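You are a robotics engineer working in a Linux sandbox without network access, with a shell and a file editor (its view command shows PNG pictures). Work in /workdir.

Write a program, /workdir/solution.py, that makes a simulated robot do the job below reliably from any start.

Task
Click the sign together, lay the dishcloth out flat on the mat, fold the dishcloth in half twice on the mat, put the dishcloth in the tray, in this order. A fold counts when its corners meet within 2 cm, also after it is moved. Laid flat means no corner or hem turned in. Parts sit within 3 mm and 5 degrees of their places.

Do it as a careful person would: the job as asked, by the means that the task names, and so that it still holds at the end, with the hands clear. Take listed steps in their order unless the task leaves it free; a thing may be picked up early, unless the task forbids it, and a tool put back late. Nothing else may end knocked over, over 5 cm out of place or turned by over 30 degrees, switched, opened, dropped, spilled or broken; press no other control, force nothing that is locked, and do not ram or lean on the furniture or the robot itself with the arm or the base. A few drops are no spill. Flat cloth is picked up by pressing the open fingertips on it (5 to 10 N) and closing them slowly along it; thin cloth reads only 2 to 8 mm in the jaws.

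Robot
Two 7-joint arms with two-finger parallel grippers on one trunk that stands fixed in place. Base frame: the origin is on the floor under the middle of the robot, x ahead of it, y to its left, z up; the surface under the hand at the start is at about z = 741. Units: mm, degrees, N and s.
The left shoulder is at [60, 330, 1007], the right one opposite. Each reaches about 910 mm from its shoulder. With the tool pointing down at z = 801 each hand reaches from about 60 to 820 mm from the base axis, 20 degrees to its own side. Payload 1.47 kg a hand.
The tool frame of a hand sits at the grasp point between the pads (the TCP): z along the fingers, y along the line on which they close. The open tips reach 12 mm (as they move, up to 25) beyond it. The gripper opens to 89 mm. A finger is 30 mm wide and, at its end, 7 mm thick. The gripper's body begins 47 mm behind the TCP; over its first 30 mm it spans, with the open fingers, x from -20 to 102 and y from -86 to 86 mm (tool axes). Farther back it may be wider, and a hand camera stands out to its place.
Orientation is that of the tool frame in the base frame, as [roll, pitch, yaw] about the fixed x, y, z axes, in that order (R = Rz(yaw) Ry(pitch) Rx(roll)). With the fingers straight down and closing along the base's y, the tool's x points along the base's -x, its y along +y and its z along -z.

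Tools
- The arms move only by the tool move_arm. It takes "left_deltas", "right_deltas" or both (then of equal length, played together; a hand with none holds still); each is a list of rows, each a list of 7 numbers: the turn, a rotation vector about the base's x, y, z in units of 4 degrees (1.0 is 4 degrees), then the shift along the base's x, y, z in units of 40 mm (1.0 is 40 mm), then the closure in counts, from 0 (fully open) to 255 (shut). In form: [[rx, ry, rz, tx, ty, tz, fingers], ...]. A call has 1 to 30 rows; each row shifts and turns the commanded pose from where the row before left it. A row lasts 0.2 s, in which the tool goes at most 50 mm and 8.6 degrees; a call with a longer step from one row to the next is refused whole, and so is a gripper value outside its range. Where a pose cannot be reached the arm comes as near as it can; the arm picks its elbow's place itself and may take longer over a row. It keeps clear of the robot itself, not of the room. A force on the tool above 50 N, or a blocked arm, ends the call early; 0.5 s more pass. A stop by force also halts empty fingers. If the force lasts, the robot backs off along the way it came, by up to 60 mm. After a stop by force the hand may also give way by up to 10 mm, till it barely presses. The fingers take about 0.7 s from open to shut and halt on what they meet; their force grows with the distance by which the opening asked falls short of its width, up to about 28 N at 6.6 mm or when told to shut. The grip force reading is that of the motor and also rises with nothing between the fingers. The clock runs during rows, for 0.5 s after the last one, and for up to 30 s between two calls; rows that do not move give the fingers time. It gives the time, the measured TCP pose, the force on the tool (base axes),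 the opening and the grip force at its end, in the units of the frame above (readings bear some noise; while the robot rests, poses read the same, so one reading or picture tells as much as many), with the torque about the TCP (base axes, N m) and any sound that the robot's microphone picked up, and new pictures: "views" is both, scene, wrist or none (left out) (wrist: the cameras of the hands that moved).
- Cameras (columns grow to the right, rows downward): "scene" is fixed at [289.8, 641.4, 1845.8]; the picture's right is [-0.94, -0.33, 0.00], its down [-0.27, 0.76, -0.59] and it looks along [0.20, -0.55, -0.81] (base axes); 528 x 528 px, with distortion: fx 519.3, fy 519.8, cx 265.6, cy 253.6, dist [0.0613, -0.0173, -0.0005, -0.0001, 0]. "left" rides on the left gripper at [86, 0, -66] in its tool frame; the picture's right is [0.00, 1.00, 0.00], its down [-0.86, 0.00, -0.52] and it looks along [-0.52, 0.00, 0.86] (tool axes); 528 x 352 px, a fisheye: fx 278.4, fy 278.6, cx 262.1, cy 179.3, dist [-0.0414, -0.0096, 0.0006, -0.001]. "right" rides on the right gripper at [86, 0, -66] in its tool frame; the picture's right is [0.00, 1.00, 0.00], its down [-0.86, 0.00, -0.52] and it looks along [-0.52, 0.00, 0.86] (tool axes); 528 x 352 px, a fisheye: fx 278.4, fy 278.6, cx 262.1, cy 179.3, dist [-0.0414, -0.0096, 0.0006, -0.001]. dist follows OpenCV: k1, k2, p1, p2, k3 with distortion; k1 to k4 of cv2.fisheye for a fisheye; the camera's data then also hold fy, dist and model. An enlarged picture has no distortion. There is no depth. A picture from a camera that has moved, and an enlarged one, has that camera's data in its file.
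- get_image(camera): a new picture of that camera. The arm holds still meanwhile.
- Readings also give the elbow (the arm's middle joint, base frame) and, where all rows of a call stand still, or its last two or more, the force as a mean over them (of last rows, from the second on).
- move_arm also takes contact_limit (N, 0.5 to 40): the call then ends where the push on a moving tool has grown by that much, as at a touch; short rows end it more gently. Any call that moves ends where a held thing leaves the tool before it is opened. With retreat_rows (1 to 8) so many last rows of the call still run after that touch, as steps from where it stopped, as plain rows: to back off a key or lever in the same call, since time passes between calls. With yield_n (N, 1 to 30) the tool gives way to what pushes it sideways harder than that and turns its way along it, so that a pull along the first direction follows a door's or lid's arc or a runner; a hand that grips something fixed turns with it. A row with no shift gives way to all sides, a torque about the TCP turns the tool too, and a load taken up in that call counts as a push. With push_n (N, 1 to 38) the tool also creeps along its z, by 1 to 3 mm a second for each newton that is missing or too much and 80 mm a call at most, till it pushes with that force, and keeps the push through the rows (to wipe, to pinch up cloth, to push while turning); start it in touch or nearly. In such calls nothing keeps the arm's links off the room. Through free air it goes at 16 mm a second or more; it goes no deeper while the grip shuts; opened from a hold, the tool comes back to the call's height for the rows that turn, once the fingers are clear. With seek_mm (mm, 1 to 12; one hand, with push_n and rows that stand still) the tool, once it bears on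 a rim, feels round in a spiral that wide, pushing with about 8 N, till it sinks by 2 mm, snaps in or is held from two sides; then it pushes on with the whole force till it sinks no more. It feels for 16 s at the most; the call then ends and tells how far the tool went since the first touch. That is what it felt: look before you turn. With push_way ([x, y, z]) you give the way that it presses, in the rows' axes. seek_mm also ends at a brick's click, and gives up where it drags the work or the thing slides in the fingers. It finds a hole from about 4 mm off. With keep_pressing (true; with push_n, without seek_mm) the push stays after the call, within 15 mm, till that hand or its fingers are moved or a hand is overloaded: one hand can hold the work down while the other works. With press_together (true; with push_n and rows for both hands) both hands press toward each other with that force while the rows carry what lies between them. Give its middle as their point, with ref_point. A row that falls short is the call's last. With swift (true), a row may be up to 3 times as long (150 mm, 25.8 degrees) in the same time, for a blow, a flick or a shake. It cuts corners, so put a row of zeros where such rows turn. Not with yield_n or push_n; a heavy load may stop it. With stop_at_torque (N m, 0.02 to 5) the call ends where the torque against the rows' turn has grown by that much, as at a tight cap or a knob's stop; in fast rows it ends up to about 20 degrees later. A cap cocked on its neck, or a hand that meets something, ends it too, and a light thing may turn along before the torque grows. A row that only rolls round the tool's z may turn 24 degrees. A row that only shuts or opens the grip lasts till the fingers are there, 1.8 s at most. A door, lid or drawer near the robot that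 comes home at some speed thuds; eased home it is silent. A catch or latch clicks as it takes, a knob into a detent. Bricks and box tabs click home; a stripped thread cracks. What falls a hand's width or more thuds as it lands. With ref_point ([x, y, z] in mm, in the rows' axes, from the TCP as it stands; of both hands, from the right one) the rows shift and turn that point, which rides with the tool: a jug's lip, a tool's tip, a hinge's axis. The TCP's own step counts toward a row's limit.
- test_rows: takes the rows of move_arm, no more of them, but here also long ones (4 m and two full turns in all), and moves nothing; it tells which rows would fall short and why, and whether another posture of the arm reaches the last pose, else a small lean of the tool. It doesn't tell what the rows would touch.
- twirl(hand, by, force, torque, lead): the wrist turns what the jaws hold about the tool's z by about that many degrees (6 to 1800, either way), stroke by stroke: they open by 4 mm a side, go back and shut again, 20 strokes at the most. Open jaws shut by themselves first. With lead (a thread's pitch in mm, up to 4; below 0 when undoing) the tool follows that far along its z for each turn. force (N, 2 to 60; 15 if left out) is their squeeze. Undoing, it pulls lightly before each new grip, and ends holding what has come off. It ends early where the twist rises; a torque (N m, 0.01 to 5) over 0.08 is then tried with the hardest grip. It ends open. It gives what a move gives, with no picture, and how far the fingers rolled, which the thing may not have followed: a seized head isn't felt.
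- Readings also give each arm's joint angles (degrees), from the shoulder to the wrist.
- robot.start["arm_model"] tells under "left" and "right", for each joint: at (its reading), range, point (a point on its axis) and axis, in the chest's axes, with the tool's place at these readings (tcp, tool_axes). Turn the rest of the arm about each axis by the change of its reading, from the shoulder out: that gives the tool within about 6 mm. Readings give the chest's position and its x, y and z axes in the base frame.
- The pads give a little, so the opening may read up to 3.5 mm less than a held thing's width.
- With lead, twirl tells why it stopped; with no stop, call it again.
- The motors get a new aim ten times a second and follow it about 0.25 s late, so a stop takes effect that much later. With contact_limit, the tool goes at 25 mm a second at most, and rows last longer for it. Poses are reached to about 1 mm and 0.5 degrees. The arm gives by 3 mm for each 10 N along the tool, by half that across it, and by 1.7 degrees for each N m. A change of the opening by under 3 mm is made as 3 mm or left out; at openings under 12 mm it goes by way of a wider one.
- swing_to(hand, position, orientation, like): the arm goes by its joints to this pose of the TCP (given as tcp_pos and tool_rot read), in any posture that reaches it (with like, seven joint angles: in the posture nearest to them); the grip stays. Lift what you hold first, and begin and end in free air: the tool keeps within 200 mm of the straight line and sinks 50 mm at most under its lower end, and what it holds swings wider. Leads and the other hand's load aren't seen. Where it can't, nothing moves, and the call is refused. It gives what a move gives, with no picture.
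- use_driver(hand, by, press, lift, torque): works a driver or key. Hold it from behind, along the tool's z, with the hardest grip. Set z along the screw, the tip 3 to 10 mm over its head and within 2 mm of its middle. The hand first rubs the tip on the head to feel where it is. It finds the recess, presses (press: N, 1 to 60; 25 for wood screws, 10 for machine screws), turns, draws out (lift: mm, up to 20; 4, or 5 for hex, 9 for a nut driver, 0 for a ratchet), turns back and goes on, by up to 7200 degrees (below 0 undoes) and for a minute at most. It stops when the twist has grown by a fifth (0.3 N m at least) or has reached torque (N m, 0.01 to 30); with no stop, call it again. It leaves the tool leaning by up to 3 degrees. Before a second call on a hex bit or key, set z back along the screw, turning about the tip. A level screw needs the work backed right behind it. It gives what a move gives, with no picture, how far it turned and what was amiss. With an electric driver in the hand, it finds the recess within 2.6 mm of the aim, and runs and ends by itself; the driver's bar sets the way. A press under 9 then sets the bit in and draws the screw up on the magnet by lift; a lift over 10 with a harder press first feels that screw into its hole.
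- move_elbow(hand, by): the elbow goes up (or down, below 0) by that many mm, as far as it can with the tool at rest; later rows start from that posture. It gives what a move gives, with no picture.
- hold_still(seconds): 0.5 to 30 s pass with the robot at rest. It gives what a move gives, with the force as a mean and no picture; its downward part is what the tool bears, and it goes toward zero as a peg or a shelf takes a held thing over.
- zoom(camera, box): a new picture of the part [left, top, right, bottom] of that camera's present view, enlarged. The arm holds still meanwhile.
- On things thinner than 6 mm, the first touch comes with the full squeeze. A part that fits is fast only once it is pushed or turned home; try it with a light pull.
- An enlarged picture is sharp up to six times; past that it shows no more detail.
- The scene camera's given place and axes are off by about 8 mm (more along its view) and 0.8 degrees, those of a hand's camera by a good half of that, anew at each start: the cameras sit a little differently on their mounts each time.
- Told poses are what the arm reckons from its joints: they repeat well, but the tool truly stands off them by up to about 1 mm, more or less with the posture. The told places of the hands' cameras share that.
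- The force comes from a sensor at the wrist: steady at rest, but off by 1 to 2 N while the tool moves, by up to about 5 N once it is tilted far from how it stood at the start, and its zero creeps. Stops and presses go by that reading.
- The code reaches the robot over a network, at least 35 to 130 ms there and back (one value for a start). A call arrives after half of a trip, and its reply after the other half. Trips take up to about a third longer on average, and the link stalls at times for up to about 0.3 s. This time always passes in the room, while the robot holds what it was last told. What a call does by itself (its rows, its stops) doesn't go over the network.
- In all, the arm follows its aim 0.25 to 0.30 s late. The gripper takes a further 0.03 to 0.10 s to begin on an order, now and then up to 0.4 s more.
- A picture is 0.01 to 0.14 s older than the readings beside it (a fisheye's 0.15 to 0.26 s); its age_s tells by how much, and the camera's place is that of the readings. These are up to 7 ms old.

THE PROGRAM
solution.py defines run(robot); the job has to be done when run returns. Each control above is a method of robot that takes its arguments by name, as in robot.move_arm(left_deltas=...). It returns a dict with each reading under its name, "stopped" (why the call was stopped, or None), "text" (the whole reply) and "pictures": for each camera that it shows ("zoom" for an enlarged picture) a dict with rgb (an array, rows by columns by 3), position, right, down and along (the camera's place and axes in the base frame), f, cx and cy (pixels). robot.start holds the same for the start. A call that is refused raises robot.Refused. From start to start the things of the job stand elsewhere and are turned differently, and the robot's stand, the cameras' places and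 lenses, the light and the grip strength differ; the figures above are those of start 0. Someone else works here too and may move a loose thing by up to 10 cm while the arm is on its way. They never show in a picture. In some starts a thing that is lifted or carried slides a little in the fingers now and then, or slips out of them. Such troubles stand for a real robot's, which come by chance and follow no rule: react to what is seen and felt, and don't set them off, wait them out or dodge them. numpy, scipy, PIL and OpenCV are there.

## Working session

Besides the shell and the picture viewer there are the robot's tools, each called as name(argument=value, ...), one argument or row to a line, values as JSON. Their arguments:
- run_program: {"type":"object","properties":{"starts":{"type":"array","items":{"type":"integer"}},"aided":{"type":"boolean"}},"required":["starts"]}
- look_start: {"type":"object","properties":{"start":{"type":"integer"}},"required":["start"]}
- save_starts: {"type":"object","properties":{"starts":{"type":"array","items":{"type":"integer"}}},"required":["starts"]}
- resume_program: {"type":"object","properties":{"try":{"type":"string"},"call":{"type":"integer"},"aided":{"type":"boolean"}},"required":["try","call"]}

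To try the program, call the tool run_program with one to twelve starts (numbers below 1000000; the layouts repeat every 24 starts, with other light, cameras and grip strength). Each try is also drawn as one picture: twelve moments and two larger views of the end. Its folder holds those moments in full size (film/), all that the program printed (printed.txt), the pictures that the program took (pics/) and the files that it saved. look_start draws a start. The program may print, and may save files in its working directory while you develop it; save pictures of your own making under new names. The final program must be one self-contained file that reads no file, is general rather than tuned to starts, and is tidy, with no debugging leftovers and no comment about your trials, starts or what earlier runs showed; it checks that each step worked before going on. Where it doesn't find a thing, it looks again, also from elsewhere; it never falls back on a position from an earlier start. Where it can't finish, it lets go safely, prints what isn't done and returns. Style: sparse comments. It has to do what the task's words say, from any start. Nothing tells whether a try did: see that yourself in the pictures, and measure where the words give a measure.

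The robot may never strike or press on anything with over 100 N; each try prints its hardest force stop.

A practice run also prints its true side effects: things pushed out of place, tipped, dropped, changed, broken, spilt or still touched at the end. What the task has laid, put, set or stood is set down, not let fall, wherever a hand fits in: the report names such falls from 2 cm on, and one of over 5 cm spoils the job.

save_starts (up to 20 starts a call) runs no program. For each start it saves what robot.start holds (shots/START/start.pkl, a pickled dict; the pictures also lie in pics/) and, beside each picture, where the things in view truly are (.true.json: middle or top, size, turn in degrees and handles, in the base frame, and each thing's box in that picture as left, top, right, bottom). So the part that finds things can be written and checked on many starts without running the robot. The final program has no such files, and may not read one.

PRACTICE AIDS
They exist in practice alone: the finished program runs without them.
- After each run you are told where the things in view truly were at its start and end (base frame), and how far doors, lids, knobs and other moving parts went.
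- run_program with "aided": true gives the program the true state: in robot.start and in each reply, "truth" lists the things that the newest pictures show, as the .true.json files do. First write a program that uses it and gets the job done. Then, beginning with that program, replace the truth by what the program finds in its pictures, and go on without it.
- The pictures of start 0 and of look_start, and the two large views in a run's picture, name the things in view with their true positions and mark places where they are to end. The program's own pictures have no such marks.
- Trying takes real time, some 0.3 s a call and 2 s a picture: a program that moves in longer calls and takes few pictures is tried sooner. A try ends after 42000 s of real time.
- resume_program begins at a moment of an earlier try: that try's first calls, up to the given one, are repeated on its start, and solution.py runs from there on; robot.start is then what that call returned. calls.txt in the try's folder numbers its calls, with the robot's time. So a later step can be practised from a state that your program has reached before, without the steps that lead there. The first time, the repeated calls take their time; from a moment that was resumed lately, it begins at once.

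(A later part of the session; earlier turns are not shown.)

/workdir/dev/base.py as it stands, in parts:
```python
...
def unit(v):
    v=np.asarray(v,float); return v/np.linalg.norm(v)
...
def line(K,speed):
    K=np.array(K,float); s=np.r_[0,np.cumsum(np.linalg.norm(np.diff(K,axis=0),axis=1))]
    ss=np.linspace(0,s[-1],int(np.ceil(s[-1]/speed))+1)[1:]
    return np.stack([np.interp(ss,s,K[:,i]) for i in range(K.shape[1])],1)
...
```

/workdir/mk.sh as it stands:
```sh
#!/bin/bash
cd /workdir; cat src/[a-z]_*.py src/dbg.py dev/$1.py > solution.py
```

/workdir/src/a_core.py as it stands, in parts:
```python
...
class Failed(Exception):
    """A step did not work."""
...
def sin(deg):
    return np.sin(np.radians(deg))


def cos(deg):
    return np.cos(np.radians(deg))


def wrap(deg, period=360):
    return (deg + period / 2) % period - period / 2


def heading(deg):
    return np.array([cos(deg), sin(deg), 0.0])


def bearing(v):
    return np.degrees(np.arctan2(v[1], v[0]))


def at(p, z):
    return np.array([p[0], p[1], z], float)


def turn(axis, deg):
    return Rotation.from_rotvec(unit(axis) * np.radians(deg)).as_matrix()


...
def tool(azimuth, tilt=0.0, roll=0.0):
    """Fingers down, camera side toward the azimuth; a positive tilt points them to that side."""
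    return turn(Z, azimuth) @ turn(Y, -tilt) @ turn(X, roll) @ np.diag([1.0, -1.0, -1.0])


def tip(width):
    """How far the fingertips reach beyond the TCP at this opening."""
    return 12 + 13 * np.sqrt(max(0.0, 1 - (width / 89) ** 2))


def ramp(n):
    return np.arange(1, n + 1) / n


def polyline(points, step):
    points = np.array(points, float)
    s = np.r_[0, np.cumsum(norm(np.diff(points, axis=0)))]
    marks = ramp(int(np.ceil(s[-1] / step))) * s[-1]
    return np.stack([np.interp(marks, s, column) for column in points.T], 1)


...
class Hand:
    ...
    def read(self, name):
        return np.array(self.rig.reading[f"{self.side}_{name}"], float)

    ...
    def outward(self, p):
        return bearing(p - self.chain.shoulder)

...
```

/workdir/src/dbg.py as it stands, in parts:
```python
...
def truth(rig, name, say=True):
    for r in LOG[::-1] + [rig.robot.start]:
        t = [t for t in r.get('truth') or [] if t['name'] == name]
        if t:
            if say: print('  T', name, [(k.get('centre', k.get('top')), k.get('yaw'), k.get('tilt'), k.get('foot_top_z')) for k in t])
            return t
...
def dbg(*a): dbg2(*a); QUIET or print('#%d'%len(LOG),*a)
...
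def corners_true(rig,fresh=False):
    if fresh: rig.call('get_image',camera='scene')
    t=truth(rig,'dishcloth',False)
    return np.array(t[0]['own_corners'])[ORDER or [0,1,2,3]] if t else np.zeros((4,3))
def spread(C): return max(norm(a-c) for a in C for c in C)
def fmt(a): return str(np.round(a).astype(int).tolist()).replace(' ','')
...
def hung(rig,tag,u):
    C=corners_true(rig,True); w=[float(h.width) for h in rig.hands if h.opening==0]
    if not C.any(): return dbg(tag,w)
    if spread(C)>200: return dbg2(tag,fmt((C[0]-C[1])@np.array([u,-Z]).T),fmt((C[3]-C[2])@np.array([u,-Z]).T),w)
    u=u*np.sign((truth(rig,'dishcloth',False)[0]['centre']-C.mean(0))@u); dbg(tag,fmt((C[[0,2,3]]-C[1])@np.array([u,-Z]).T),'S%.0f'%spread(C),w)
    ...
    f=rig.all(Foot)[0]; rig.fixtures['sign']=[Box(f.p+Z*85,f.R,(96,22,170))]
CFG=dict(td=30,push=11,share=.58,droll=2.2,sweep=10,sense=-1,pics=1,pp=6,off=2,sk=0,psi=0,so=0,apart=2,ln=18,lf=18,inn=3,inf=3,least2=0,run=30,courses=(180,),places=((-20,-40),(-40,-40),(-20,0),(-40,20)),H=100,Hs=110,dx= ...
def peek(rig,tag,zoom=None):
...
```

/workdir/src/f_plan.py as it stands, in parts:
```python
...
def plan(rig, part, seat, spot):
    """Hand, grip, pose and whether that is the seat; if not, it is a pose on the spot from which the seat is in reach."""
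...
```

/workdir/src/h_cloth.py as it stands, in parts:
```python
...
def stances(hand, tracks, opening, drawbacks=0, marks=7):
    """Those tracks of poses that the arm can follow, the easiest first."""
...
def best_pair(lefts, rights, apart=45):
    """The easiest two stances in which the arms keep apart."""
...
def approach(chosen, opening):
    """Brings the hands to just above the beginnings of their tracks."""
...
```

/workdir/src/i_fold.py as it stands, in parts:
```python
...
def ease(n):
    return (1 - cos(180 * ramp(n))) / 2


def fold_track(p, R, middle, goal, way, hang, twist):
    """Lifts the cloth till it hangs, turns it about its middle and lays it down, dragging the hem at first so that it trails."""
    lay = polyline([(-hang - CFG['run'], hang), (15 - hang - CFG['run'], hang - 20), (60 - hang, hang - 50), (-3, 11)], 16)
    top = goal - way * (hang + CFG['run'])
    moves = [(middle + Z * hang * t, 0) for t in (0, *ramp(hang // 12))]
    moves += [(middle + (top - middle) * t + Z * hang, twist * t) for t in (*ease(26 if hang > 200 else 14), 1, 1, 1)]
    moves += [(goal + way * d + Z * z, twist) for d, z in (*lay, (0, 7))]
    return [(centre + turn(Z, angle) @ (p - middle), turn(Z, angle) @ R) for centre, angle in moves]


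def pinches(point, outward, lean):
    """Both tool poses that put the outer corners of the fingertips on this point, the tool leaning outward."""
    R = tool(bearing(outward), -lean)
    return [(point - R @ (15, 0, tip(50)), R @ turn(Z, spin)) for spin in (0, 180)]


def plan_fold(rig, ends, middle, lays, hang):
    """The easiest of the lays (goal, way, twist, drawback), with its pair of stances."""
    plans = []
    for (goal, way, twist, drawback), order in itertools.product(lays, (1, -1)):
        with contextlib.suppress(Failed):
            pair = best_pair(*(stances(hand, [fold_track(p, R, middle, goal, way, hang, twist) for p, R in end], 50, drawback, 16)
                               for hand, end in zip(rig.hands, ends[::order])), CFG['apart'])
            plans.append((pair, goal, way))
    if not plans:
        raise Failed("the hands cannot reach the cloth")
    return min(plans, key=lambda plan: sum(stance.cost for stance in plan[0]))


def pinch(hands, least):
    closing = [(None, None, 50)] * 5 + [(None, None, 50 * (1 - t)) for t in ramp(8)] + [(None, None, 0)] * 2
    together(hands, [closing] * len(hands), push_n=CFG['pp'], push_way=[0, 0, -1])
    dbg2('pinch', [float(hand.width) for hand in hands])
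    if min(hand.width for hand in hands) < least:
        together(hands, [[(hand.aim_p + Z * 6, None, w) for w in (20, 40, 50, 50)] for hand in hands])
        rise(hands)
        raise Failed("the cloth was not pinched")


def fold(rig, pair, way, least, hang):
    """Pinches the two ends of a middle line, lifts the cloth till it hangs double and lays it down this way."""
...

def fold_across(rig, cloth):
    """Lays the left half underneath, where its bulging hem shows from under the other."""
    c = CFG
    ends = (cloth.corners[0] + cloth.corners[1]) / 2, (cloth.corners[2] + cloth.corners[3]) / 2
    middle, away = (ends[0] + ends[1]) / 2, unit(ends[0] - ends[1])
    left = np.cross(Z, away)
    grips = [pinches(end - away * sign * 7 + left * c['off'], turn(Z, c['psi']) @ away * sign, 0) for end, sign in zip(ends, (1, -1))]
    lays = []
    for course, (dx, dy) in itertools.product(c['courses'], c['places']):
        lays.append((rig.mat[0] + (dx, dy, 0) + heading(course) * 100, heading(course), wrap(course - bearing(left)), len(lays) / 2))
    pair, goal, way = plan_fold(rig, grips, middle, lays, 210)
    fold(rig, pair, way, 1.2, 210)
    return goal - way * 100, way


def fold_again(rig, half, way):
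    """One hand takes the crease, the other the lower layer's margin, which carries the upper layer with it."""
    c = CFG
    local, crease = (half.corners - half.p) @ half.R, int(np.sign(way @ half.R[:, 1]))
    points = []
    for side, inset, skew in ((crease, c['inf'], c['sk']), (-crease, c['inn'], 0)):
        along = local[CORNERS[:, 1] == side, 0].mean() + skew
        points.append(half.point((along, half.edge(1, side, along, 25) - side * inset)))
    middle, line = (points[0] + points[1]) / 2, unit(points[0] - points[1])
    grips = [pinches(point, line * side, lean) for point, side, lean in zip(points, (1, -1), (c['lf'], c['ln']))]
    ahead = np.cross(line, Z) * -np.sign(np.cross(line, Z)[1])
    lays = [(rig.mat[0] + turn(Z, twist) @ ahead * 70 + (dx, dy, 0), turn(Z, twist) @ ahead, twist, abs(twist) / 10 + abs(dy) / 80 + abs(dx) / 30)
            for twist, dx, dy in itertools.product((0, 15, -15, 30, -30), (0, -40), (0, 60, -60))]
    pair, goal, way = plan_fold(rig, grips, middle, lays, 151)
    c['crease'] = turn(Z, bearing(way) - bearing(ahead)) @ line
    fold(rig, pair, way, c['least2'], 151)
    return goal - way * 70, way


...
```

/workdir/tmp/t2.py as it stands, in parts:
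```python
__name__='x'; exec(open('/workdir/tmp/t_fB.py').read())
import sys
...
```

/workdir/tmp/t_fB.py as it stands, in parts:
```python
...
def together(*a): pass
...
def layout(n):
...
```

View /workdir/tmp/a.png

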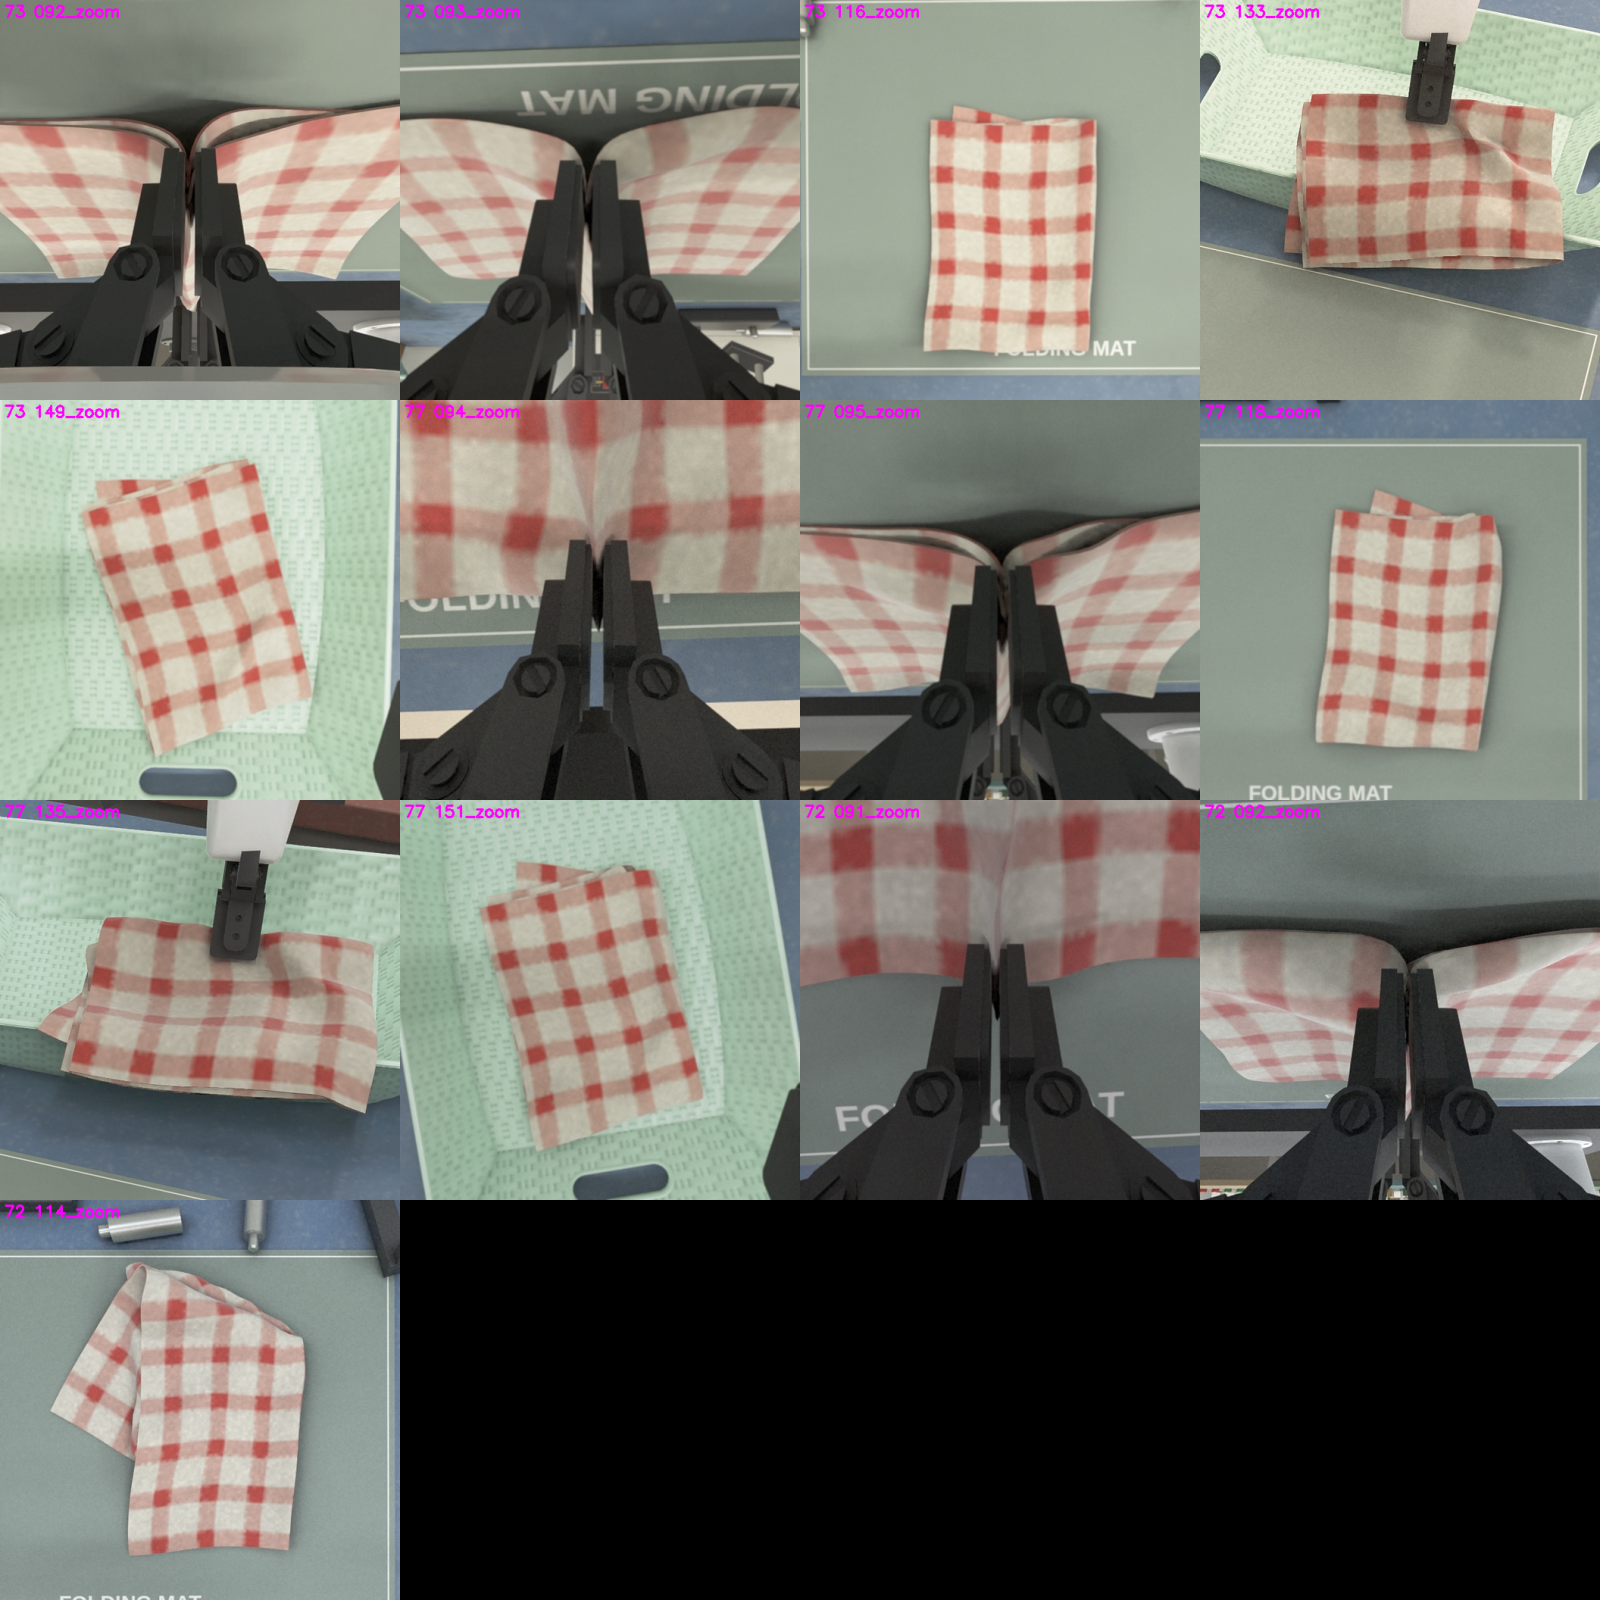

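```bash
cd /workdir; for d in runs/121_start*; do echo "== $d $(head -1 $d/printed.txt)"; grep -E "pinch|up |strip m|quarter m|tray m|open m" $d/log.txt | cut -d' ' -f2- | tail -8; done; cat tmp/t_fB.py
```

```text
== runs/121_start72 CFG course=0,H=100,pics=2
open m0.87 a0.91 yaw -22 at [-32,350] warp 3 err 53
open m0.93 a0.96 yaw 88 at [-4,2] warp 3 err 4
pinch [2.4, 2.4]
up [1,0] [5,7] [2.4, 2.4]
strip m0.96 a1.01 yaw 90 top-bottom [6,3] [8,8]
pinch [7.5, 2.0]
up [[-117,-22],[-52,1],[-140,-28]] S185 [2.4, 2.0]
quarter m0.99 a1.39 yaw 0 [[-182,81],[-79,154],[-204,86]] SPREAD 221
== runs/121_start73 CFG course=180,H=100,pics=2
open m0.94 a0.97 yaw 88 at [2,8] warp 5 err 4
pinch [2.8, 2.5]
up [-8,7] [-4,-1] [2.8, 2.5]
strip m0.93 a0.96 yaw 90 top-bottom [-1,-10] [3,-3]
pinch [7.1, 3.7]
up [[-9,-8],[4,-1],[-3,-8]] S16 [3.7, 3.7]
quarter m0.94 a0.98 yaw -2 [[-13,-16],[5,2],[0,3]] SPREAD 25
tray m0.96 a1.01 yaw 17 [[-15,-16],[8,2],[7,2]] SPREAD 29
== runs/121_start74 CFG course=0,H=85
open m0.80 a0.83 yaw -4 at [-46,338] warp 8 err 40
open m0.92 a0.96 yaw 90 at [-4,22] warp 4 err 6
pinch [2.3, 5.3]
up [1,-1] [3,6] [2.3, 2.3]
strip m0.96 a1.00 yaw 90 top-bottom [5,4] [9,7]
pinch [2.3, 5.5]
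up [[-79,-34],[-2,0],[-83,-29]] S134 [2.3, 2.8]
quarter m0.95 a1.14 yaw 0 [[-109,56],[9,122],[-118,74]] SPREAD 139
== runs/121_start75 CFG course=0,H=120,so=20
open m0.94 a0.97 yaw 88 at [-2,20] warp 4 err 2
pinch [2.3, 2.3]
up [1,-1] [3,6] [2.3, 2.3]
strip m0.96 a1.00 yaw 90 top-bottom [5,4] [8,8]
pinch [6.9, 7.3]
up [[-7,-22],[-7,-22],[-15,-22]] S41 [2.6, 2.3]
quarter m0.92 a0.99 yaw -2 [[-13,-8],[-10,23],[-24,22]] SPREAD 33
tray m0.82 a1.03 yaw 39 [[-145,-64],[7,19],[-176,-46]] SPREAD 195
== runs/121_start76 CFG course=0,H=100,ln=10,inn=5
open m0.85 a0.87 yaw -18 at [-36,418] warp 7 err 56
open m0.87 a0.93 yaw 84 at [-8,6] warp 16 err 6
open m0.93 a0.97 yaw 90 at [4,4] warp 3 err 7
== runs/121_start77 CFG course=180,H=85,pics=2
open m0.95 a0.98 yaw 89 at [-2,0] warp 5 err 5
pinch [2.4, 2.4]
up [-2,7] [-1,-2] [2.4, 2.4]
strip m0.93 a0.96 yaw 89 top-bottom [4,-18] [7,-2]
pinch [7.5, 5.4]
up [[-11,-10],[5,1],[3,-4]] S30 [3.7, 3.7]
quarter m0.99 a1.07 yaw -5 [[-20,-26],[4,5],[1,6]] SPREAD 40
tray m0.96 a1.02 yaw 12 [[-22,-29],[9,7],[8,8]] SPREAD 48
== runs/121_start78 CFG course=180,H=120
open m0.95 a0.98 yaw 88 at [0,4] warp 5 err 3
pinch [2.8, 2.8]
up [-3,6] [-2,-1] [2.8, 2.8]
strip m0.92 a0.96 yaw 90 top-bottom [-3,-7] [-1,-5]
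pinch [3.6, 7.6]
up [[-6,-2],[10,3],[3,-3]] S21 [3.6, 3.6]
quarter m0.99 a1.06 yaw -2 [[-12,-14],[10,8],[6,9]] SPREAD 31
tray m0.95 a1.00 yaw 4 [[-12,-13],[12,8],[7,9]] SPREAD 31
== runs/121_start79 CFG course=0,H=120,pics=2
open m0.93 a0.97 yaw 90 at [-2,10] warp 3 err 3
pinch [2.7, 2.7]
up [-1,-1] [2,6] [2.7, 2.7]
strip m0.97 a1.01 yaw 90 top-bottom [4,7] [7,8]
pinch [3.3, 2.4]
up [[-20,-20],[-21,-21],[-37,-32]] S66 [2.7, 2.4]
quarter m0.96 a1.04 yaw -5 [[-22,-33],[-16,-6],[-31,-11]] SPREAD 40
tray m0.94 a1.25 yaw 30 [[-75,-69],[-10,5],[-93,-61]] SPREAD 111
== runs/121_start80 CFG course=180,H=100,so=20,ln=10,inn=5
open m0.94 a0.97 yaw 90 at [2,10] warp 3 err 5
pinch [2.4, 2.4]
up [-4,8] [0,1] [2.4, 2.4]
strip m0.92 a0.96 yaw 90 top-bottom [2,-11] [4,-5]
pinch [3.6, 6.0]
up [[-12,-7],[7,-1],[1,-7]] S24 [3.6, 5.6]
quarter m0.98 a1.04 yaw -5 [[-14,-11],[7,0],[1,2]] SPREAD 24
tray m0.94 a0.99 yaw 5 [[-12,-7],[10,7],[10,11]] SPREAD 29
== runs/121_start81 CFG course=0,H=85,so=20
open m0.91 a0.94 yaw 1 at [34,425] warp 4 err 9
open m0.87 a0.91 yaw 88 at [-2,3] warp 7 err 6
open m0.90 a0.93 yaw 90 at [2,5] warp 4 err 6
== runs/121_start82 CFG course=180,H=100
open m0.95 a0.98 yaw 88 at [-2,4] warp 5 err 4
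pinch [2.4, 2.4]
up [-2,7] [1,-1] [2.4, 2.4]
strip m0.93 a0.96 yaw 90 top-bottom [3,-10] [5,-2]
pinch [3.6, 7.2]
up [[-11,-7],[7,0],[-1,-8]] S23 [3.6, 6.9]
quarter m0.92 a0.96 yaw -4 [[-15,-16],[5,1],[-2,0]] SPREAD 26
tray m0.95 a1.01 yaw 20 [[-15,-13],[9,3],[21,4]] SPREAD 40
== runs/121_start83 CFG course=0,H=100
open m0.83 a0.85 yaw -14 at [-44,410] warp 5 err 57
open m0.94 a0.97 yaw 88 at [2,6] warp 3 err 3
pinch [2.5, 2.5]
up [20,20] [21,3] [2.5, 2.5]
strip m0.94 a1.00 yaw 91 top-bottom [21,27] [23,4]
pinch [2.5, 8.4]
up [[-28,-33],[-31,-36],[-35,-21]] S50 [2.5, 5.9]
quarter m0.97 a1.07 yaw 2 [[-32,-34],[-35,-34],[-39,-15]] SPREAD 49
exec(open('/workdir/tmp/lib.py').read())
class C(Cloth):
    def __init__(s,p,size,yaw): s.p=p; s.yaw=yaw; s.size=np.array(size,float); s.corners=np.array([s.point(k*s.size/2) for k in CORNERS])
    def edge(s,axis,sign,place,reach=0): return sign*s.size[axis]/2
def fold(rig,pair,way,*a): print(' |',[(float(s.cost.round(1)),fmt((s.track[0][0]-rig.mat[0])[:2])) for s in pair],'%.0f'%bearing(way),end='')
def together(*a): pass
class Stop(Exception): pass
def scoop(s,*a): print(' tray',s.cost.round(1),s.track[-1][1][:,2]); raise Stop
dbg2=lambda *a:0
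def layout(n):
    T={}
    for f in glob.glob('/workdir/shots/%d/pics/*.true.json'%n):
        j=json.load(open(f)); j=j if isinstance(j,list) else next(v for v in j.values() if isinstance(v,list))
        for t in j: T[t['name']]=t
    rig=restore(Fake(n),'/workdir/states/%d.pkl'%(72+n%12)); M=np.array(T['mat']['top']); d=M-rig.mat[0]
    if n>11:
        rig.mat=M,0.; rig.low,rig.high=rig.low+d[:2],rig.high+d[:2]; rig.fixtures.pop('carton',None)
        for k in ('leaflet','block'):
            for b in rig.fixtures.get(k,[]): b.centre+=d
        for q in rig.parts: q.place(q.p+d,q.R)
        t=T['show tray']; rig.fixtures['tray']=[Box(at(t['top'],772),turn(Z,t['yaw']+90),(412,280,64))]
    rig.parts=rig.all(Foot); fake_sign(rig); return rig
if __name__=='__main__':
  import sys,time; CFG.update(eval('dict(%s)'%(sys.argv[1] if len(sys.argv)>1 else '')))
  for n in eval(sys.argv[2]) if len(sys.argv)>2 else range(24):
    rig=layout(n); M=rig.mat[0]; print(n,fmt(M[:2]),end=' '); t=time.time()
    try:
        p,way=fold_across(rig,C(M,OPEN,90)); print(fmt((p-M)[:2]),end='')
        p,way=fold_again(rig,C(p,HALF,wrap(bearing(way)+90-45,180)+45),way); print(fmt((p-M)[:2]),end=''); put_away(rig,C(p,QUARTER,bearing(way)+90),way,30)
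    except Failed as e: print('  FAIL',e)
    except Stop: pass
  print(time.time()-t)
```

```bash
cd /workdir; python3 - <<'P'
import re
s=open('src/i_fold.py').read()
a=s.index('def fold_track'); b=s.index('def pinches')
s=s[:a]+'''def fold_track(p, R, middle, goal, way, hang, twist, tilt):
    """Lifts the cloth till it hangs, turns it about its middle and lays it down, dragging the hem at first so that it trails.

    The tool tips over with the cloth, for a bend at the fingertips would shift the layers against each other.
    """
    low = 7 + 9 * sin(tilt)
    lay = polyline([(-hang - CFG['run'], hang), (15 - hang - CFG['run'], hang - 20), (60 - hang, hang - 50), (-3 - CFG['flat'], low + 4), (-2, low + 3)], 16)
    top = goal - way * (hang + CFG['run'])
    moves = [(middle + Z * hang * t, 0, 0) for t in (0, *ramp(hang // 12))]
    moves += [(middle + (top - middle) * t + Z * hang, twist * t, 0) for t in (*ease(26 if hang > 200 else 14), 1, 1, 1)]
    moves += [(goal + way * d + Z * z, twist, tilt * min(1, 1.2 * t)) for (d, z), t in zip((*lay, (0, low)), ramp(len(lay) + 1))]
    turns = [turn(np.cross(Z, way), lean) @ turn(Z, angle) for _, angle, lean in moves]
    return [(centre + T @ (p - middle), T @ R) for (centre, _, _), T in zip(moves, turns)]


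'''+s[b:]
a=s.index('def plan_fold'); b=s.index('def pinch(')
s=s[:a]+'''def plan_fold(rig, ends, middle, lays, hang):
    """The easiest of the lays (goal, way, twist, tilt, drawback), with its pair of stances."""
    plans = []
    for (goal, way, twist, tilt, drawback), order in itertools.product(lays, (1, -1)):
        if plans and min(plan[0] for plan in plans) < 2 * drawback + 4:
            continue
        with contextlib.suppress(Failed):
            pair = best_pair(*(stances(hand, [fold_track(p, R, middle, goal, way, hang, twist, tilt) for p, R in end], 30, drawback, 16)
                               for hand, end in zip(rig.hands, ends[::order])), CFG['apart'])
            plans.append((pair[0].cost + pair[1].cost, pair, goal, way, tilt))
    if not plans:
        raise Failed("the hands cannot reach the cloth")
    return min(plans, key=lambda plan: plan[0])[1:]


'''+s[b:]
a=s.index('def fold(rig'); b=s.index('def fold_across')
s=s[:a]+'''def fold(rig, pair, way, tilt, least, hang):
    """Pinches the two ends of a middle line, lifts the cloth till it hangs double and lays it down this way."""
    hands = approach(pair, 50)
    pinch(hands, least)
    n = hang // 12 + 1
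    together(hands, [[(p, R, None) for p, R in stance.track[1:n]] + [(None, None, None)] * 3 for stance in pair]); hung(rig, 'up', unit(at(hands[0].p - hands[1].p, 0)))
    together(hands, [[(p, R, None) for p, R in stance.track[n:]] for stance in pair]); laid(rig, 'down t%d' % tilt, way)
    apart = (way * cos(tilt) + Z * sin(tilt)) / 2 if not CFG['rel'] else (-way * cos(tilt) + Z * sin(tilt)) / 2
    together(hands, [[(hand.aim_p + apart * w, None, w) for w in (8, 16, 24, 32, 32)] for hand in hands]); laid(rig, 'open', way)
    together(hands, [[(hand.aim_p + way * 35 * t * (tilt > 0) + Z * 90 * t * t, None, None) for t in ramp(7)] for hand in hands])
    together(hands, [hand.line(hand.aim_p + Y * hand.sign * 110 + Z * 60, turn(np.cross(Z, way), -tilt) @ hand.aim_R, rows=8) for hand in hands])


'''+s[b:]
s=s.replace('''    for course, (dx, dy) in itertools.product(c['courses'], c['places']):
        lays.append((rig.mat[0] + (dx, dy, 0) + heading(course) * 100, heading(course), wrap(course - bearing(left)), len(lays) / 2))
    pair, goal, way = plan_fold(rig, grips, middle, lays, 210)
    fold(rig, pair, way, 1.2, 210)''','''    for tilt, course, (dx, dy) in itertools.product(c['t1'], c['courses'], c['places']):
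        lays.append((rig.mat[0] + (dx, dy, 0) + heading(course) * 100, heading(course), wrap(course - bearing(left)), tilt, len(lays) / 2))
    pair, goal, way, tilt = plan_fold(rig, grips, middle, lays, 210)
    fold(rig, pair, way, tilt, 1.2, 210)''')
s=s.replace('''turn(Z, twist) @ ahead, twist, abs(twist) / 10 + abs(dy) / 80 + abs(dx) / 30)
            for twist, dx, dy in itertools.product((0, 15, -15, 30, -30), (0, -40), (0, 60, -60))]
    pair, goal, way = plan_fold(rig, grips, middle, lays, 151)''','''turn(Z, twist) @ ahead, twist, tilt, abs(twist) / 10 + abs(dy) / 80 + abs(dx) / 30 + (c['t2'][0] - tilt) / 2)
            for tilt, twist, dx, dy in itertools.product(c['t2'], c['tw2'], (0, -40), (0, 60, -60))]
    pair, goal, way, tilt = plan_fold(rig, grips, middle, sorted(lays, key=lambda lay: lay[-1]), 151)''')
s=s.replace("fold(rig, pair, way, c['least2'], 151)","fold(rig, pair, way, tilt, c['least2'], 151)")
open('src/i_fold.py','w').write(s)
d=open('src/dbg.py').read()
d=d.replace("CFG=dict(","CFG=dict(t1=(40,30,20),t2=(40,30,20),tw2=(0,15,-15,-30,-45),flat=0,rel=0,")
d+='''def laid(rig,tag,way):
    C=corners_true(rig,True)
    if not C.any(): return dbg(tag)
    u=np.cross(way,Z)
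    if spread(C)>200: return dbg(tag,fmt((C[0]-C[1])@np.array([u,-way]).T),fmt((C[3]-C[2])@np.array([u,-way]).T))
    u=u*np.sign((truth(rig,'dishcloth',False)[0]['centre']-C.mean(0))@u); dbg(tag,fmt((C[[0,2,3]]-C[1])@np.array([u,-way]).T),'S%.0f'%spread(C))
'''
open('src/dbg.py','w').write(d)
t=open('tmp/t_fB.py').read()
t=t.replace("def fold(rig,pair,way,*a): print(' |',","def fold(rig,pair,way,tilt,*a): print(' | t%d'%tilt,")
open('tmp/t_fB.py','w').write(t)
P
cat tmp/lib.py | head -30; ./mk.sh e66; time python3 tmp/t_fB.py "" "range(12)"
```

```text
import glob,pickle
exec(''.join(open(f).read() for f in sorted(glob.glob('/workdir/src/[a-z]_*.py')))+open('/workdir/src/dbg.py').read())
class Fake:
    def __init__(s,n): s.start=pickle.load(open(f'/workdir/shots/{n}/start.pkl','rb'))
def survey(n):
    d=glob.glob(f'/workdir/runs/04[45]_start{n+24}/out.pkl')[0]; o=pickle.load(open(d,'rb'))
    T={}
    for t in o.pop('truth'): T.setdefault(t['name'],[]).append(t)
    return {k:View(*v) for k,v in o.items()},T
def save(name,ims,cols,W=1600):
    ims=[np.clip(i,0,255).astype(np.uint8) for i in ims]; ims=[cv2.cvtColor(i,cv2.COLOR_GRAY2RGB) if i.ndim==2 else i for i in ims]
    h=max(i.shape[0] for i in ims); w=max(i.shape[1] for i in ims); out=np.zeros((h*((len(ims)+cols-1)//cols),w*cols,3),np.uint8)
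    for k,i in enumerate(ims): out[h*(k//cols):,w*(k%cols):][:i.shape[0],:i.shape[1]]=i
    if out.shape[1]>W: out=cv2.resize(out,(W,out.shape[0]*W//out.shape[1]),interpolation=cv2.INTER_AREA)
    cv2.imwrite('/workdir/tmp/'+name,out[...,::-1])
def closeups(n):
    o=pickle.load(open(f'/workdir/runs/046_start{n}/out.pkl','rb')); return {k:View(*v) for k,v in o.items()}
def overlay(v,pieces,hidden=None,g=.6,sp=1.5):
    im=(255*(v.rgb/255)**g).astype(np.uint8).copy()
    pts,nr=outline(v,pieces,hidden or [],sp)
    for u in v.project(pts): cv2.circle(im,tuple((u*8).round().astype(int).tolist()),9,(255,255,0),-1,shift=3)
    return im
def dark(v): return -np.log(cv2.GaussianBlur(v.rgb[...,2],(0,0),.8)+12)
import json
def picview(f,mount,width=89):
    j=json.load(open(f[:-3]+'json')); pic={k:(np.array(v) if not isinstance(v,str) else v) for k,v in j.items()}; pic['rgb']=cv2.imread(f)[...,::-1]
    A=np.array([j[k] for k in ('right','down','along')]); R=A.T@np.array([[0,1,0],[-cos(31.1),0,-sin(31.1)],[-sin(31.1),0,cos(31.1)]])
    return View(pic,pic['position']-R@[86,0,-66],R,width,np.array(mount))
def unpack(t):
    pic=dict(t[0]); pic['rgb']=cv2.imdecode(pic['rgb'],1); return View(pic,*t[1:])
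0 [490,-98]   FAIL the hands cannot reach the cloth
1 [490,2]  | t40 [(2.3, '[119,2]'), (3.6, '[-119,2]')] 180[-20,-40] | t40 [(5.1, '[-110,-40]'), (6.5, '[70,-40]')] -120[-40,0] tray 15.1 [-0.04  0.2  -0.98]
2 [492,-100]   FAIL the hands cannot reach the cloth
3 [440,-146]   FAIL the hands cannot reach the cloth
4 [438,-148]   FAIL the hands cannot reach the cloth
5 [440,-48]  | t30 [(4.6, '[119,2]'), (8.5, '[-119,2]')] 180[-20,0] | t40 [(1.9, '[-110,0]'), (1.8, '[70,0]')] -90[-40,0] tray 13.1 [-0.05  0.2  -0.98]
6 [440,54]  | t40 [(3.7, '[119,2]'), (2.7, '[-119,2]')] 180[-20,-40] | t40 [(2.3, '[70,-40]'), (5.3, '[-110,-40]')] -90[-40,60] tray 13.0 [-0.02  0.21 -0.98]
7 [390,-48]  | t30 [(6.1, '[119,2]'), (11.9, '[-119,2]')] 180[-40,20] | t40 [(1.9, '[-130,20]'), (1.9, '[50,20]')] -90[-40,0] tray 13.3 [-0.07  0.2  -0.98]
8 [440,2]  | t40 [(4.2, '[119,2]'), (4.1, '[-119,2]')] 180[-20,0] | t40 [(1.6, '[-110,0]'), (1.1, '[70,0]')] -90[0,-60] tray 12.8 [-0.04  0.2  -0.98]
9 [440,-148]   FAIL the hands cannot reach the cloth
10 [490,-48]  | t40 [(3.3, '[119,2]'), (4.8, '[-119,2]')] 180[-20,0] | t40 [(1.8, '[-110,0]'), (1.9, '[70,0]')] -90[-40,0] tray 14.7 [-0.06  0.2  -0.98]
11 [440,52]  | t40 [(3.6, '[119,2]'), (2.8, '[-119,2]')] 180[-20,-40] | t40 [(1.7, '[-110,-40]'), (6.3, '[70,-40]')] -90[0,-60] tray 11.5 [-0.06  0.2  -0.98]
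3.448941230773926
real	0m54.676s
user	0m54.088s
sys	0m0.208s
```

```bash
cd /workdir; cat > tmp/t3.py <<'P'
exec(open('/workdir/tmp/t_fB.py').read().split("if __name__")[0])
import sys
def pinches(point, outward, lean):
    R = tool(bearing(outward), -lean)
    return [(point - R @ (15 if lean >= 0 else -15, 0, tip(50)), R @ turn(Z, spin)) for spin in (0, 180)]
for n in eval(sys.argv[1]):
    rig=layout(n); M=rig.mat[0]; print(n,fmt(M[:2]),end=' ')
    ends=M+X*134,M-X*134
    grips=[sum([pinches(e,X*s,l) for l in (0,15,-15,-28)],[]) for e,s in zip(ends,(1,-1))]
    for course in (90,120,150,180):
        best=None
        for order in (1,-1):
            for dx,dy in ((0,0),(30,0),(30,50),(0,-50)):
                way=heading(course); goal=M+(dx,dy,0)+way*100
                try:
                    pair=best_pair(*(stances(h,[fold_track(p,R,M,goal,way,210,course-90,40) for p,R in e],30,np.repeat([0,1,1,2],2),16) for h,e in zip(rig.hands,grips[::order])),2)
                    c=pair[0].cost+pair[1].cost
                    if best is None or c<best[0]: best=c,'LR'[order<0],dx,dy,[round(np.degrees(np.arcsin(s.track[0][1][0,2]))) for s in pair]
                except Failed: pass
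        print('|',course,best and '%.0f %s %d,%d %s'%best,end=' ')
    print(flush=True)
P
(python3 tmp/t3.py "range(12)" > tmp/o1.txt &  python3 tmp/t3.py "range(12,24)" > tmp/o2.txt; wait); cat tmp/o1.txt tmp/o2.txt
```

```text
0 [490,-98] | 90 None | 120 None | 150 None | 180 5 L 30,50 [15, -15] 
1 [490,2] | 90 6 L 0,-50 [28, 15] | 120 7 L 0,0 [28, 15] | 150 3 L 0,0 [0, 0] | 180 5 L 0,0 [15, 0] 
2 [492,-100] | 90 None | 120 None | 150 None | 180 6 L 30,50 [15, -15] 
3 [440,-146] | 90 None | 120 None | 150 None | 180 7 L 30,50 [15, -15] 
4 [438,-148] | 90 None | 120 None | 150 None | 180 7 L 30,50 [15, -15] 
5 [440,-48] | 90 6 L 0,0 [28, 15] | 120 9 L 30,50 [15, 0] | 150 4 L 0,0 [0, 0] | 180 5 L 30,50 [15, -15] 
6 [440,54] | 90 6 L 0,-50 [28, 15] | 120 2 L 30,50 [0, 0] | 150 4 L 0,-50 [0, 0] | 180 5 L 0,-50 [15, 0] 
7 [390,-48] | 90 4 L 0,-50 [28, 0] | 120 3 L 30,50 [0, 0] | 150 4 L 0,-50 [0, -15] | 180 5 L 30,50 [15, -15] 
8 [440,2] | 90 5 L 0,-50 [28, 15] | 120 2 L 30,50 [0, 0] | 150 4 L 0,-50 [0, 0] | 180 5 L 30,0 [15, 0] 
9 [440,-148] | 90 None | 120 None | 150 None | 180 7 L 30,50 [15, -15] 
10 [490,-48] | 90 6 L 0,0 [28, 15] | 120 None | 150 None | 180 5 L 0,0 [0, -15] 
11 [440,52] | 90 6 L 0,-50 [28, 15] | 120 2 L 30,50 [0, 0] | 150 4 L 0,-50 [0, 0] | 180 5 L 0,-50 [15, 0] 
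12 [440,-50] | 90 6 L 0,0 [28, 15] | 120 9 L 30,50 [15, 0] | 150 4 L 0,0 [0, 0] | 180 5 L 30,50 [15, -15] 
13 [390,-50] | 90 4 L 0,-50 [28, 0] | 120 3 L 30,50 [0, 0] | 150 4 L 0,-50 [0, -15] | 180 5 L 30,50 [15, -15] 
14 [540,-50] | 90 None | 120 None | 150 None | 180 None 
15 [440,0] | 90 5 L 0,-50 [28, 15] | 120 2 L 30,50 [0, 0] | 150 4 L 0,-50 [0, 0] | 180 5 L 30,0 [0, -15] 
16 [490,-100] | 90 None | 120 None | 150 None | 180 5 L 30,50 [15, -15] 
17 [440,0] | 90 5 L 0,-50 [28, 15] | 120 2 L 30,50 [0, 0] | 150 4 L 0,-50 [0, 0] | 180 5 L 30,0 [0, -15] 
18 [490,50] | 90 6 L 0,0 [28, 15] | 120 3 L 0,0 [15, 0] | 150 3 L 0,0 [0, 0] | 180 5 L 0,-50 [15, 0] 
19 [490,50] | 90 6 L 0,0 [28, 15] | 120 3 L 0,0 [15, 0] | 150 3 L 0,0 [0, 0] | 180 5 L 30,0 [15, 0] 
20 [440,-50] | 90 6 L 0,0 [28, 15] | 120 9 L 30,50 [15, 0] | 150 4 L 0,0 [0, 0] | 180 5 L 30,50 [15, -15] 
21 [440,-50] | 90 6 L 0,0 [28, 15] | 120 9 L 30,50 [15, 0] | 150 4 L 0,0 [0, 0] | 180 5 L 30,50 [15, -15] 
22 [440,0] | 90 5 L 0,-50 [28, 15] | 120 2 L 30,50 [0, 0] | 150 4 L 0,-50 [0, 0] | 180 5 L 30,0 [0, -15] 
23 [490,-50] | 90 6 L 0,0 [28, 15] | 120 None | 150 None | 180 5 L 30,0 [0, -15] 
```

```bash
cd /workdir; python3 - <<'P'
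s=open('src/i_fold.py').read()
s=s.replace('''    """Both tool poses that put the outer corners of the fingertips on this point, the tool leaning outward."""
    R = tool(bearing(outward), -lean)
    return [(point - R @ (15, 0, tip(50)), R @ turn(Z, spin)) for spin in (0, 180)]''','''    """Both tool poses that put the lower corners of the fingertips on this point, the tool leaning outward by so much."""
    R = tool(bearing(outward), -lean)
    return [(point - R @ (15 if lean >= 0 else -15, 0, tip(50)), R @ turn(Z, spin)) for spin in (0, 180)]''')
s=s.replace('''    grips = [pinches(end - away * sign * 7 + left * c['off'], turn(Z, c['psi']) @ away * sign, 0) for end, sign in zip(ends, (1, -1))]''',
'''    grips = [[pose for lean in leans for pose in pinches(end - away * sign * (7 if lean >= 0 else 18) + left * off, turn(Z, c['psi']) @ away * sign, lean)]
             for end, sign, off, leans in zip(ends, (1, -1), c['off'], ((0, -12, -24), (0, 12, 24)))]''')
s=s.replace('''for p, R in end], 30, drawback, 16)''','''for p, R in end], 30, drawback + np.arange(len(end)) // 2 * 2, 16)''')
s=s.replace("for (goal, way, twist, tilt, drawback), order in itertools.product(lays, (1, -1)):","for (goal, way, twist, tilt, drawback), order in itertools.product(lays, (1, -1) if hang < 200 else (1,)):")
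open('src/i_fold.py','w').write(s)
d=open('src/dbg.py').read()
d=d.replace("off=2,","off=(2,2),").replace("t1=(40,30,20)","t1=(0,)").replace("places=((-20,-40),(-40,-40),(-20,0),(-40,20))","places=((-20,-40),(-20,0),(-40,-40),(-40,20),(-40,50))")
open('src/dbg.py','w').write(d)
t=open('tmp/t_fB.py').read()
t=t.replace("fmt((s.track[0][0]-rig.mat[0])[:2]))","fmt((s.track[0][0]-rig.mat[0])[:2]),round(np.degrees(np.arcsin(s.track[0][1][0,2]))))")
open('tmp/t_fB.py','w').write(t)
P
(python3 tmp/t_fB.py "" "range(12)" > tmp/o1.txt &  python3 tmp/t_fB.py "" "range(12,24)" > tmp/o2.txt; wait); cat tmp/o1.txt tmp/o2.txt | tr -d "'"
```

```text
0 [490,-98]  | t0 [(3.2, [133,2], 12), (0.4, [-119,2], 0)] 180[-20,-40] | t40 [(3.2, [-110,-40], 18), (1.7, [70,-40], -18)] -90[-40,0] tray 13.1 [-0.04  0.2  -0.98]
1 [490,2]  | t0 [(0.6, [119,2], 0), (0.2, [-119,2], 0)] 180[-20,-40] | t40 [(5.1, [-110,-40], 18), (6.5, [70,-40], -18)] -120[-40,0] tray 15.1 [-0.04  0.2  -0.98]
2 [492,-100]  | t0 [(3.7, [133,2], 12), (0.4, [-119,2], 0)] 180[-20,-40] | t40 [(4.1, [-110,-40], 18), (3.4, [70,-40], -18)] -90[-40,0] tray 13.0 [-0.08  0.19 -0.98]
3 [440,-146]  | t0 [(2.7, [133,2], 12), (3.2, [-119,2], 0)] 180[-20,-40] | t40 [(1.9, [-110,-40], 18), (2.6, [70,-40], -18)] -105[0,0] tray 13.1 [-0.05  0.2  -0.98]
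4 [438,-148]  | t0 [(2.7, [133,2], 12), (3.4, [-119,2], 0)] 180[-20,-40] | t40 [(1.9, [-110,-40], 18), (2.6, [70,-40], -18)] -105[0,0] tray 15.6 [-0.02  0.21 -0.98]
5 [440,-48]  | t0 [(0.7, [119,2], 0), (1.5, [-119,2], 0)] 180[-20,-40] | t40 [(1.8, [-110,-40], 18), (1.8, [70,-40], -18)] -90[-40,0] tray 13.1 [-0.05  0.2  -0.98]
6 [440,54]  | t0 [(0.7, [119,2], 0), (0.1, [-119,2], 0)] 180[-20,-40] | t40 [(2.3, [70,-40], -18), (5.3, [-110,-40], 18)] -90[-40,60] tray 13.0 [-0.02  0.21 -0.98]
7 [390,-48]  | t0 [(1.2, [119,2], 0), (3.2, [-119,2], 0)] 180[-20,0] | t40 [(1.9, [-110,0], 18), (1.9, [70,0], -18)] -90[-40,0] tray 13.3 [-0.07  0.2  -0.98]
8 [440,2]  | t0 [(0.6, [119,2], 0), (0.5, [-119,2], 0)] 180[-20,-40] | t40 [(1.4, [-110,-40], 18), (1.1, [70,-40], -18)] -90[0,-60] tray 12.8 [-0.04  0.2  -0.98]
9 [440,-148]  | t0 [(2.8, [133,2], 12), (3.2, [-119,2], 0)] 180[-20,-40] | t40 [(1.9, [-110,-40], 18), (2.5, [70,-40], -18)] -105[0,0] tray 14.8 [-0.06  0.2  -0.98]
10 [490,-48]  | t0 [(0.6, [119,2], 0), (0.2, [-119,2], 0)] 180[-20,-40] | t40 [(1.8, [-110,-40], 18), (1.9, [70,-40], -18)] -90[-40,0] tray 14.7 [-0.06  0.2  -0.98]
11 [440,52]  | t0 [(0.6, [119,2], 0), (0.1, [-119,2], 0)] 180[-20,-40] | t40 [(1.7, [-110,-40], 18), (6.3, [70,-40], -18)] -90[0,-60] tray 11.5 [-0.06  0.2  -0.98]
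2.5216691493988037
12 [440,-50]  | t0 [(0.7, [119,2], 0), (1.5, [-119,2], 0)] 180[-20,-40] | t40 [(1.8, [-110,-40], 18), (1.8, [70,-40], -18)] -90[-40,0] tray 14.6 [-0.05  0.2  -0.98]
13 [390,-50]  | t0 [(1.2, [119,2], 0), (3.3, [-119,2], 0)] 180[-20,0] | t40 [(1.9, [-110,0], 18), (1.9, [70,0], -18)] -90[-40,0] tray 15.1 [-0.07  0.2  -0.98]
14 [540,-50]  | t0 [(4.3, [133,2], 12), (0.7, [-119,2], 0)] 180[-20,0] | t40 [(4.0, [-110,0], 18), (5.6, [70,0], -18)] -105[-40,-60] tray 15.2 [-0.06  0.2  -0.98]
15 [440,0]  | t0 [(0.6, [119,2], 0), (0.5, [-119,2], 0)] 180[-20,-40] | t40 [(2.8, [-110,-40], 18), (1.3, [70,-40], -18)] -90[0,-60] tray 14.4 [-0.02  0.21 -0.98]
16 [490,-100]  | t0 [(3.4, [133,2], 12), (0.4, [-119,2], 0)] 180[-20,-40] | t40 [(3.8, [-110,-40], 18), (1.7, [70,-40], -18)] -90[-40,0] tray 12.5 [-0.07  0.2  -0.98]
17 [440,0]  | t0 [(0.6, [119,2], 0), (0.5, [-119,2], 0)] 180[-20,-40] | t40 [(2.0, [-110,-40], 18), (1.8, [70,-40], -18)] -90[-40,0] tray 14.2 [-0.04  0.2  -0.98]
18 [490,50]  | t0 [(0.5, [119,2], 0), (0.2, [-119,2], 0)] 180[-20,-40] | t40 [(4.4, [-110,-40], 18), (7.6, [70,-40], -18)] -105[-40,-60] tray 15.1 [-0.06  0.2  -0.98]
19 [490,50]  | t0 [(0.5, [119,2], 0), (0.2, [-119,2], 0)] 180[-20,-40] | t30 [(8.0, [70,-40], -18), (10.2, [-110,-40], 18)] -90[-40,60] tray 14.1 [-0.04  0.2  -0.98]
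20 [440,-50]  | t0 [(0.7, [119,2], 0), (1.5, [-119,2], 0)] 180[-20,-40] | t40 [(1.8, [-110,-40], 18), (1.8, [70,-40], -18)] -90[-40,0] tray 14.7 [-0.05  0.2  -0.98]
21 [440,-50]  | t0 [(0.7, [119,2], 0), (1.5, [-119,2], 0)] 180[-20,-40] | t40 [(1.8, [-110,-40], 18), (1.8, [70,-40], -18)] -90[-40,0] tray 11.8 [-0.06  0.2  -0.98]
22 [440,0]  | t0 [(0.6, [119,2], 0), (0.5, [-119,2], 0)] 180[-20,-40] | t40 [(3.1, [-110,-40], 18), (1.2, [70,-40], -18)] -90[0,-60] tray 11.5 [-0.05  0.2  -0.98]
23 [490,-50]  | t0 [(0.6, [119,2], 0), (0.2, [-119,2], 0)] 180[-20,-40] | t40 [(1.8, [-110,-40], 18), (1.8, [70,-40], -18)] -90[-40,0] tray 13.8 [-0.03  0.21 -0.98]
1.6715013980865479
```

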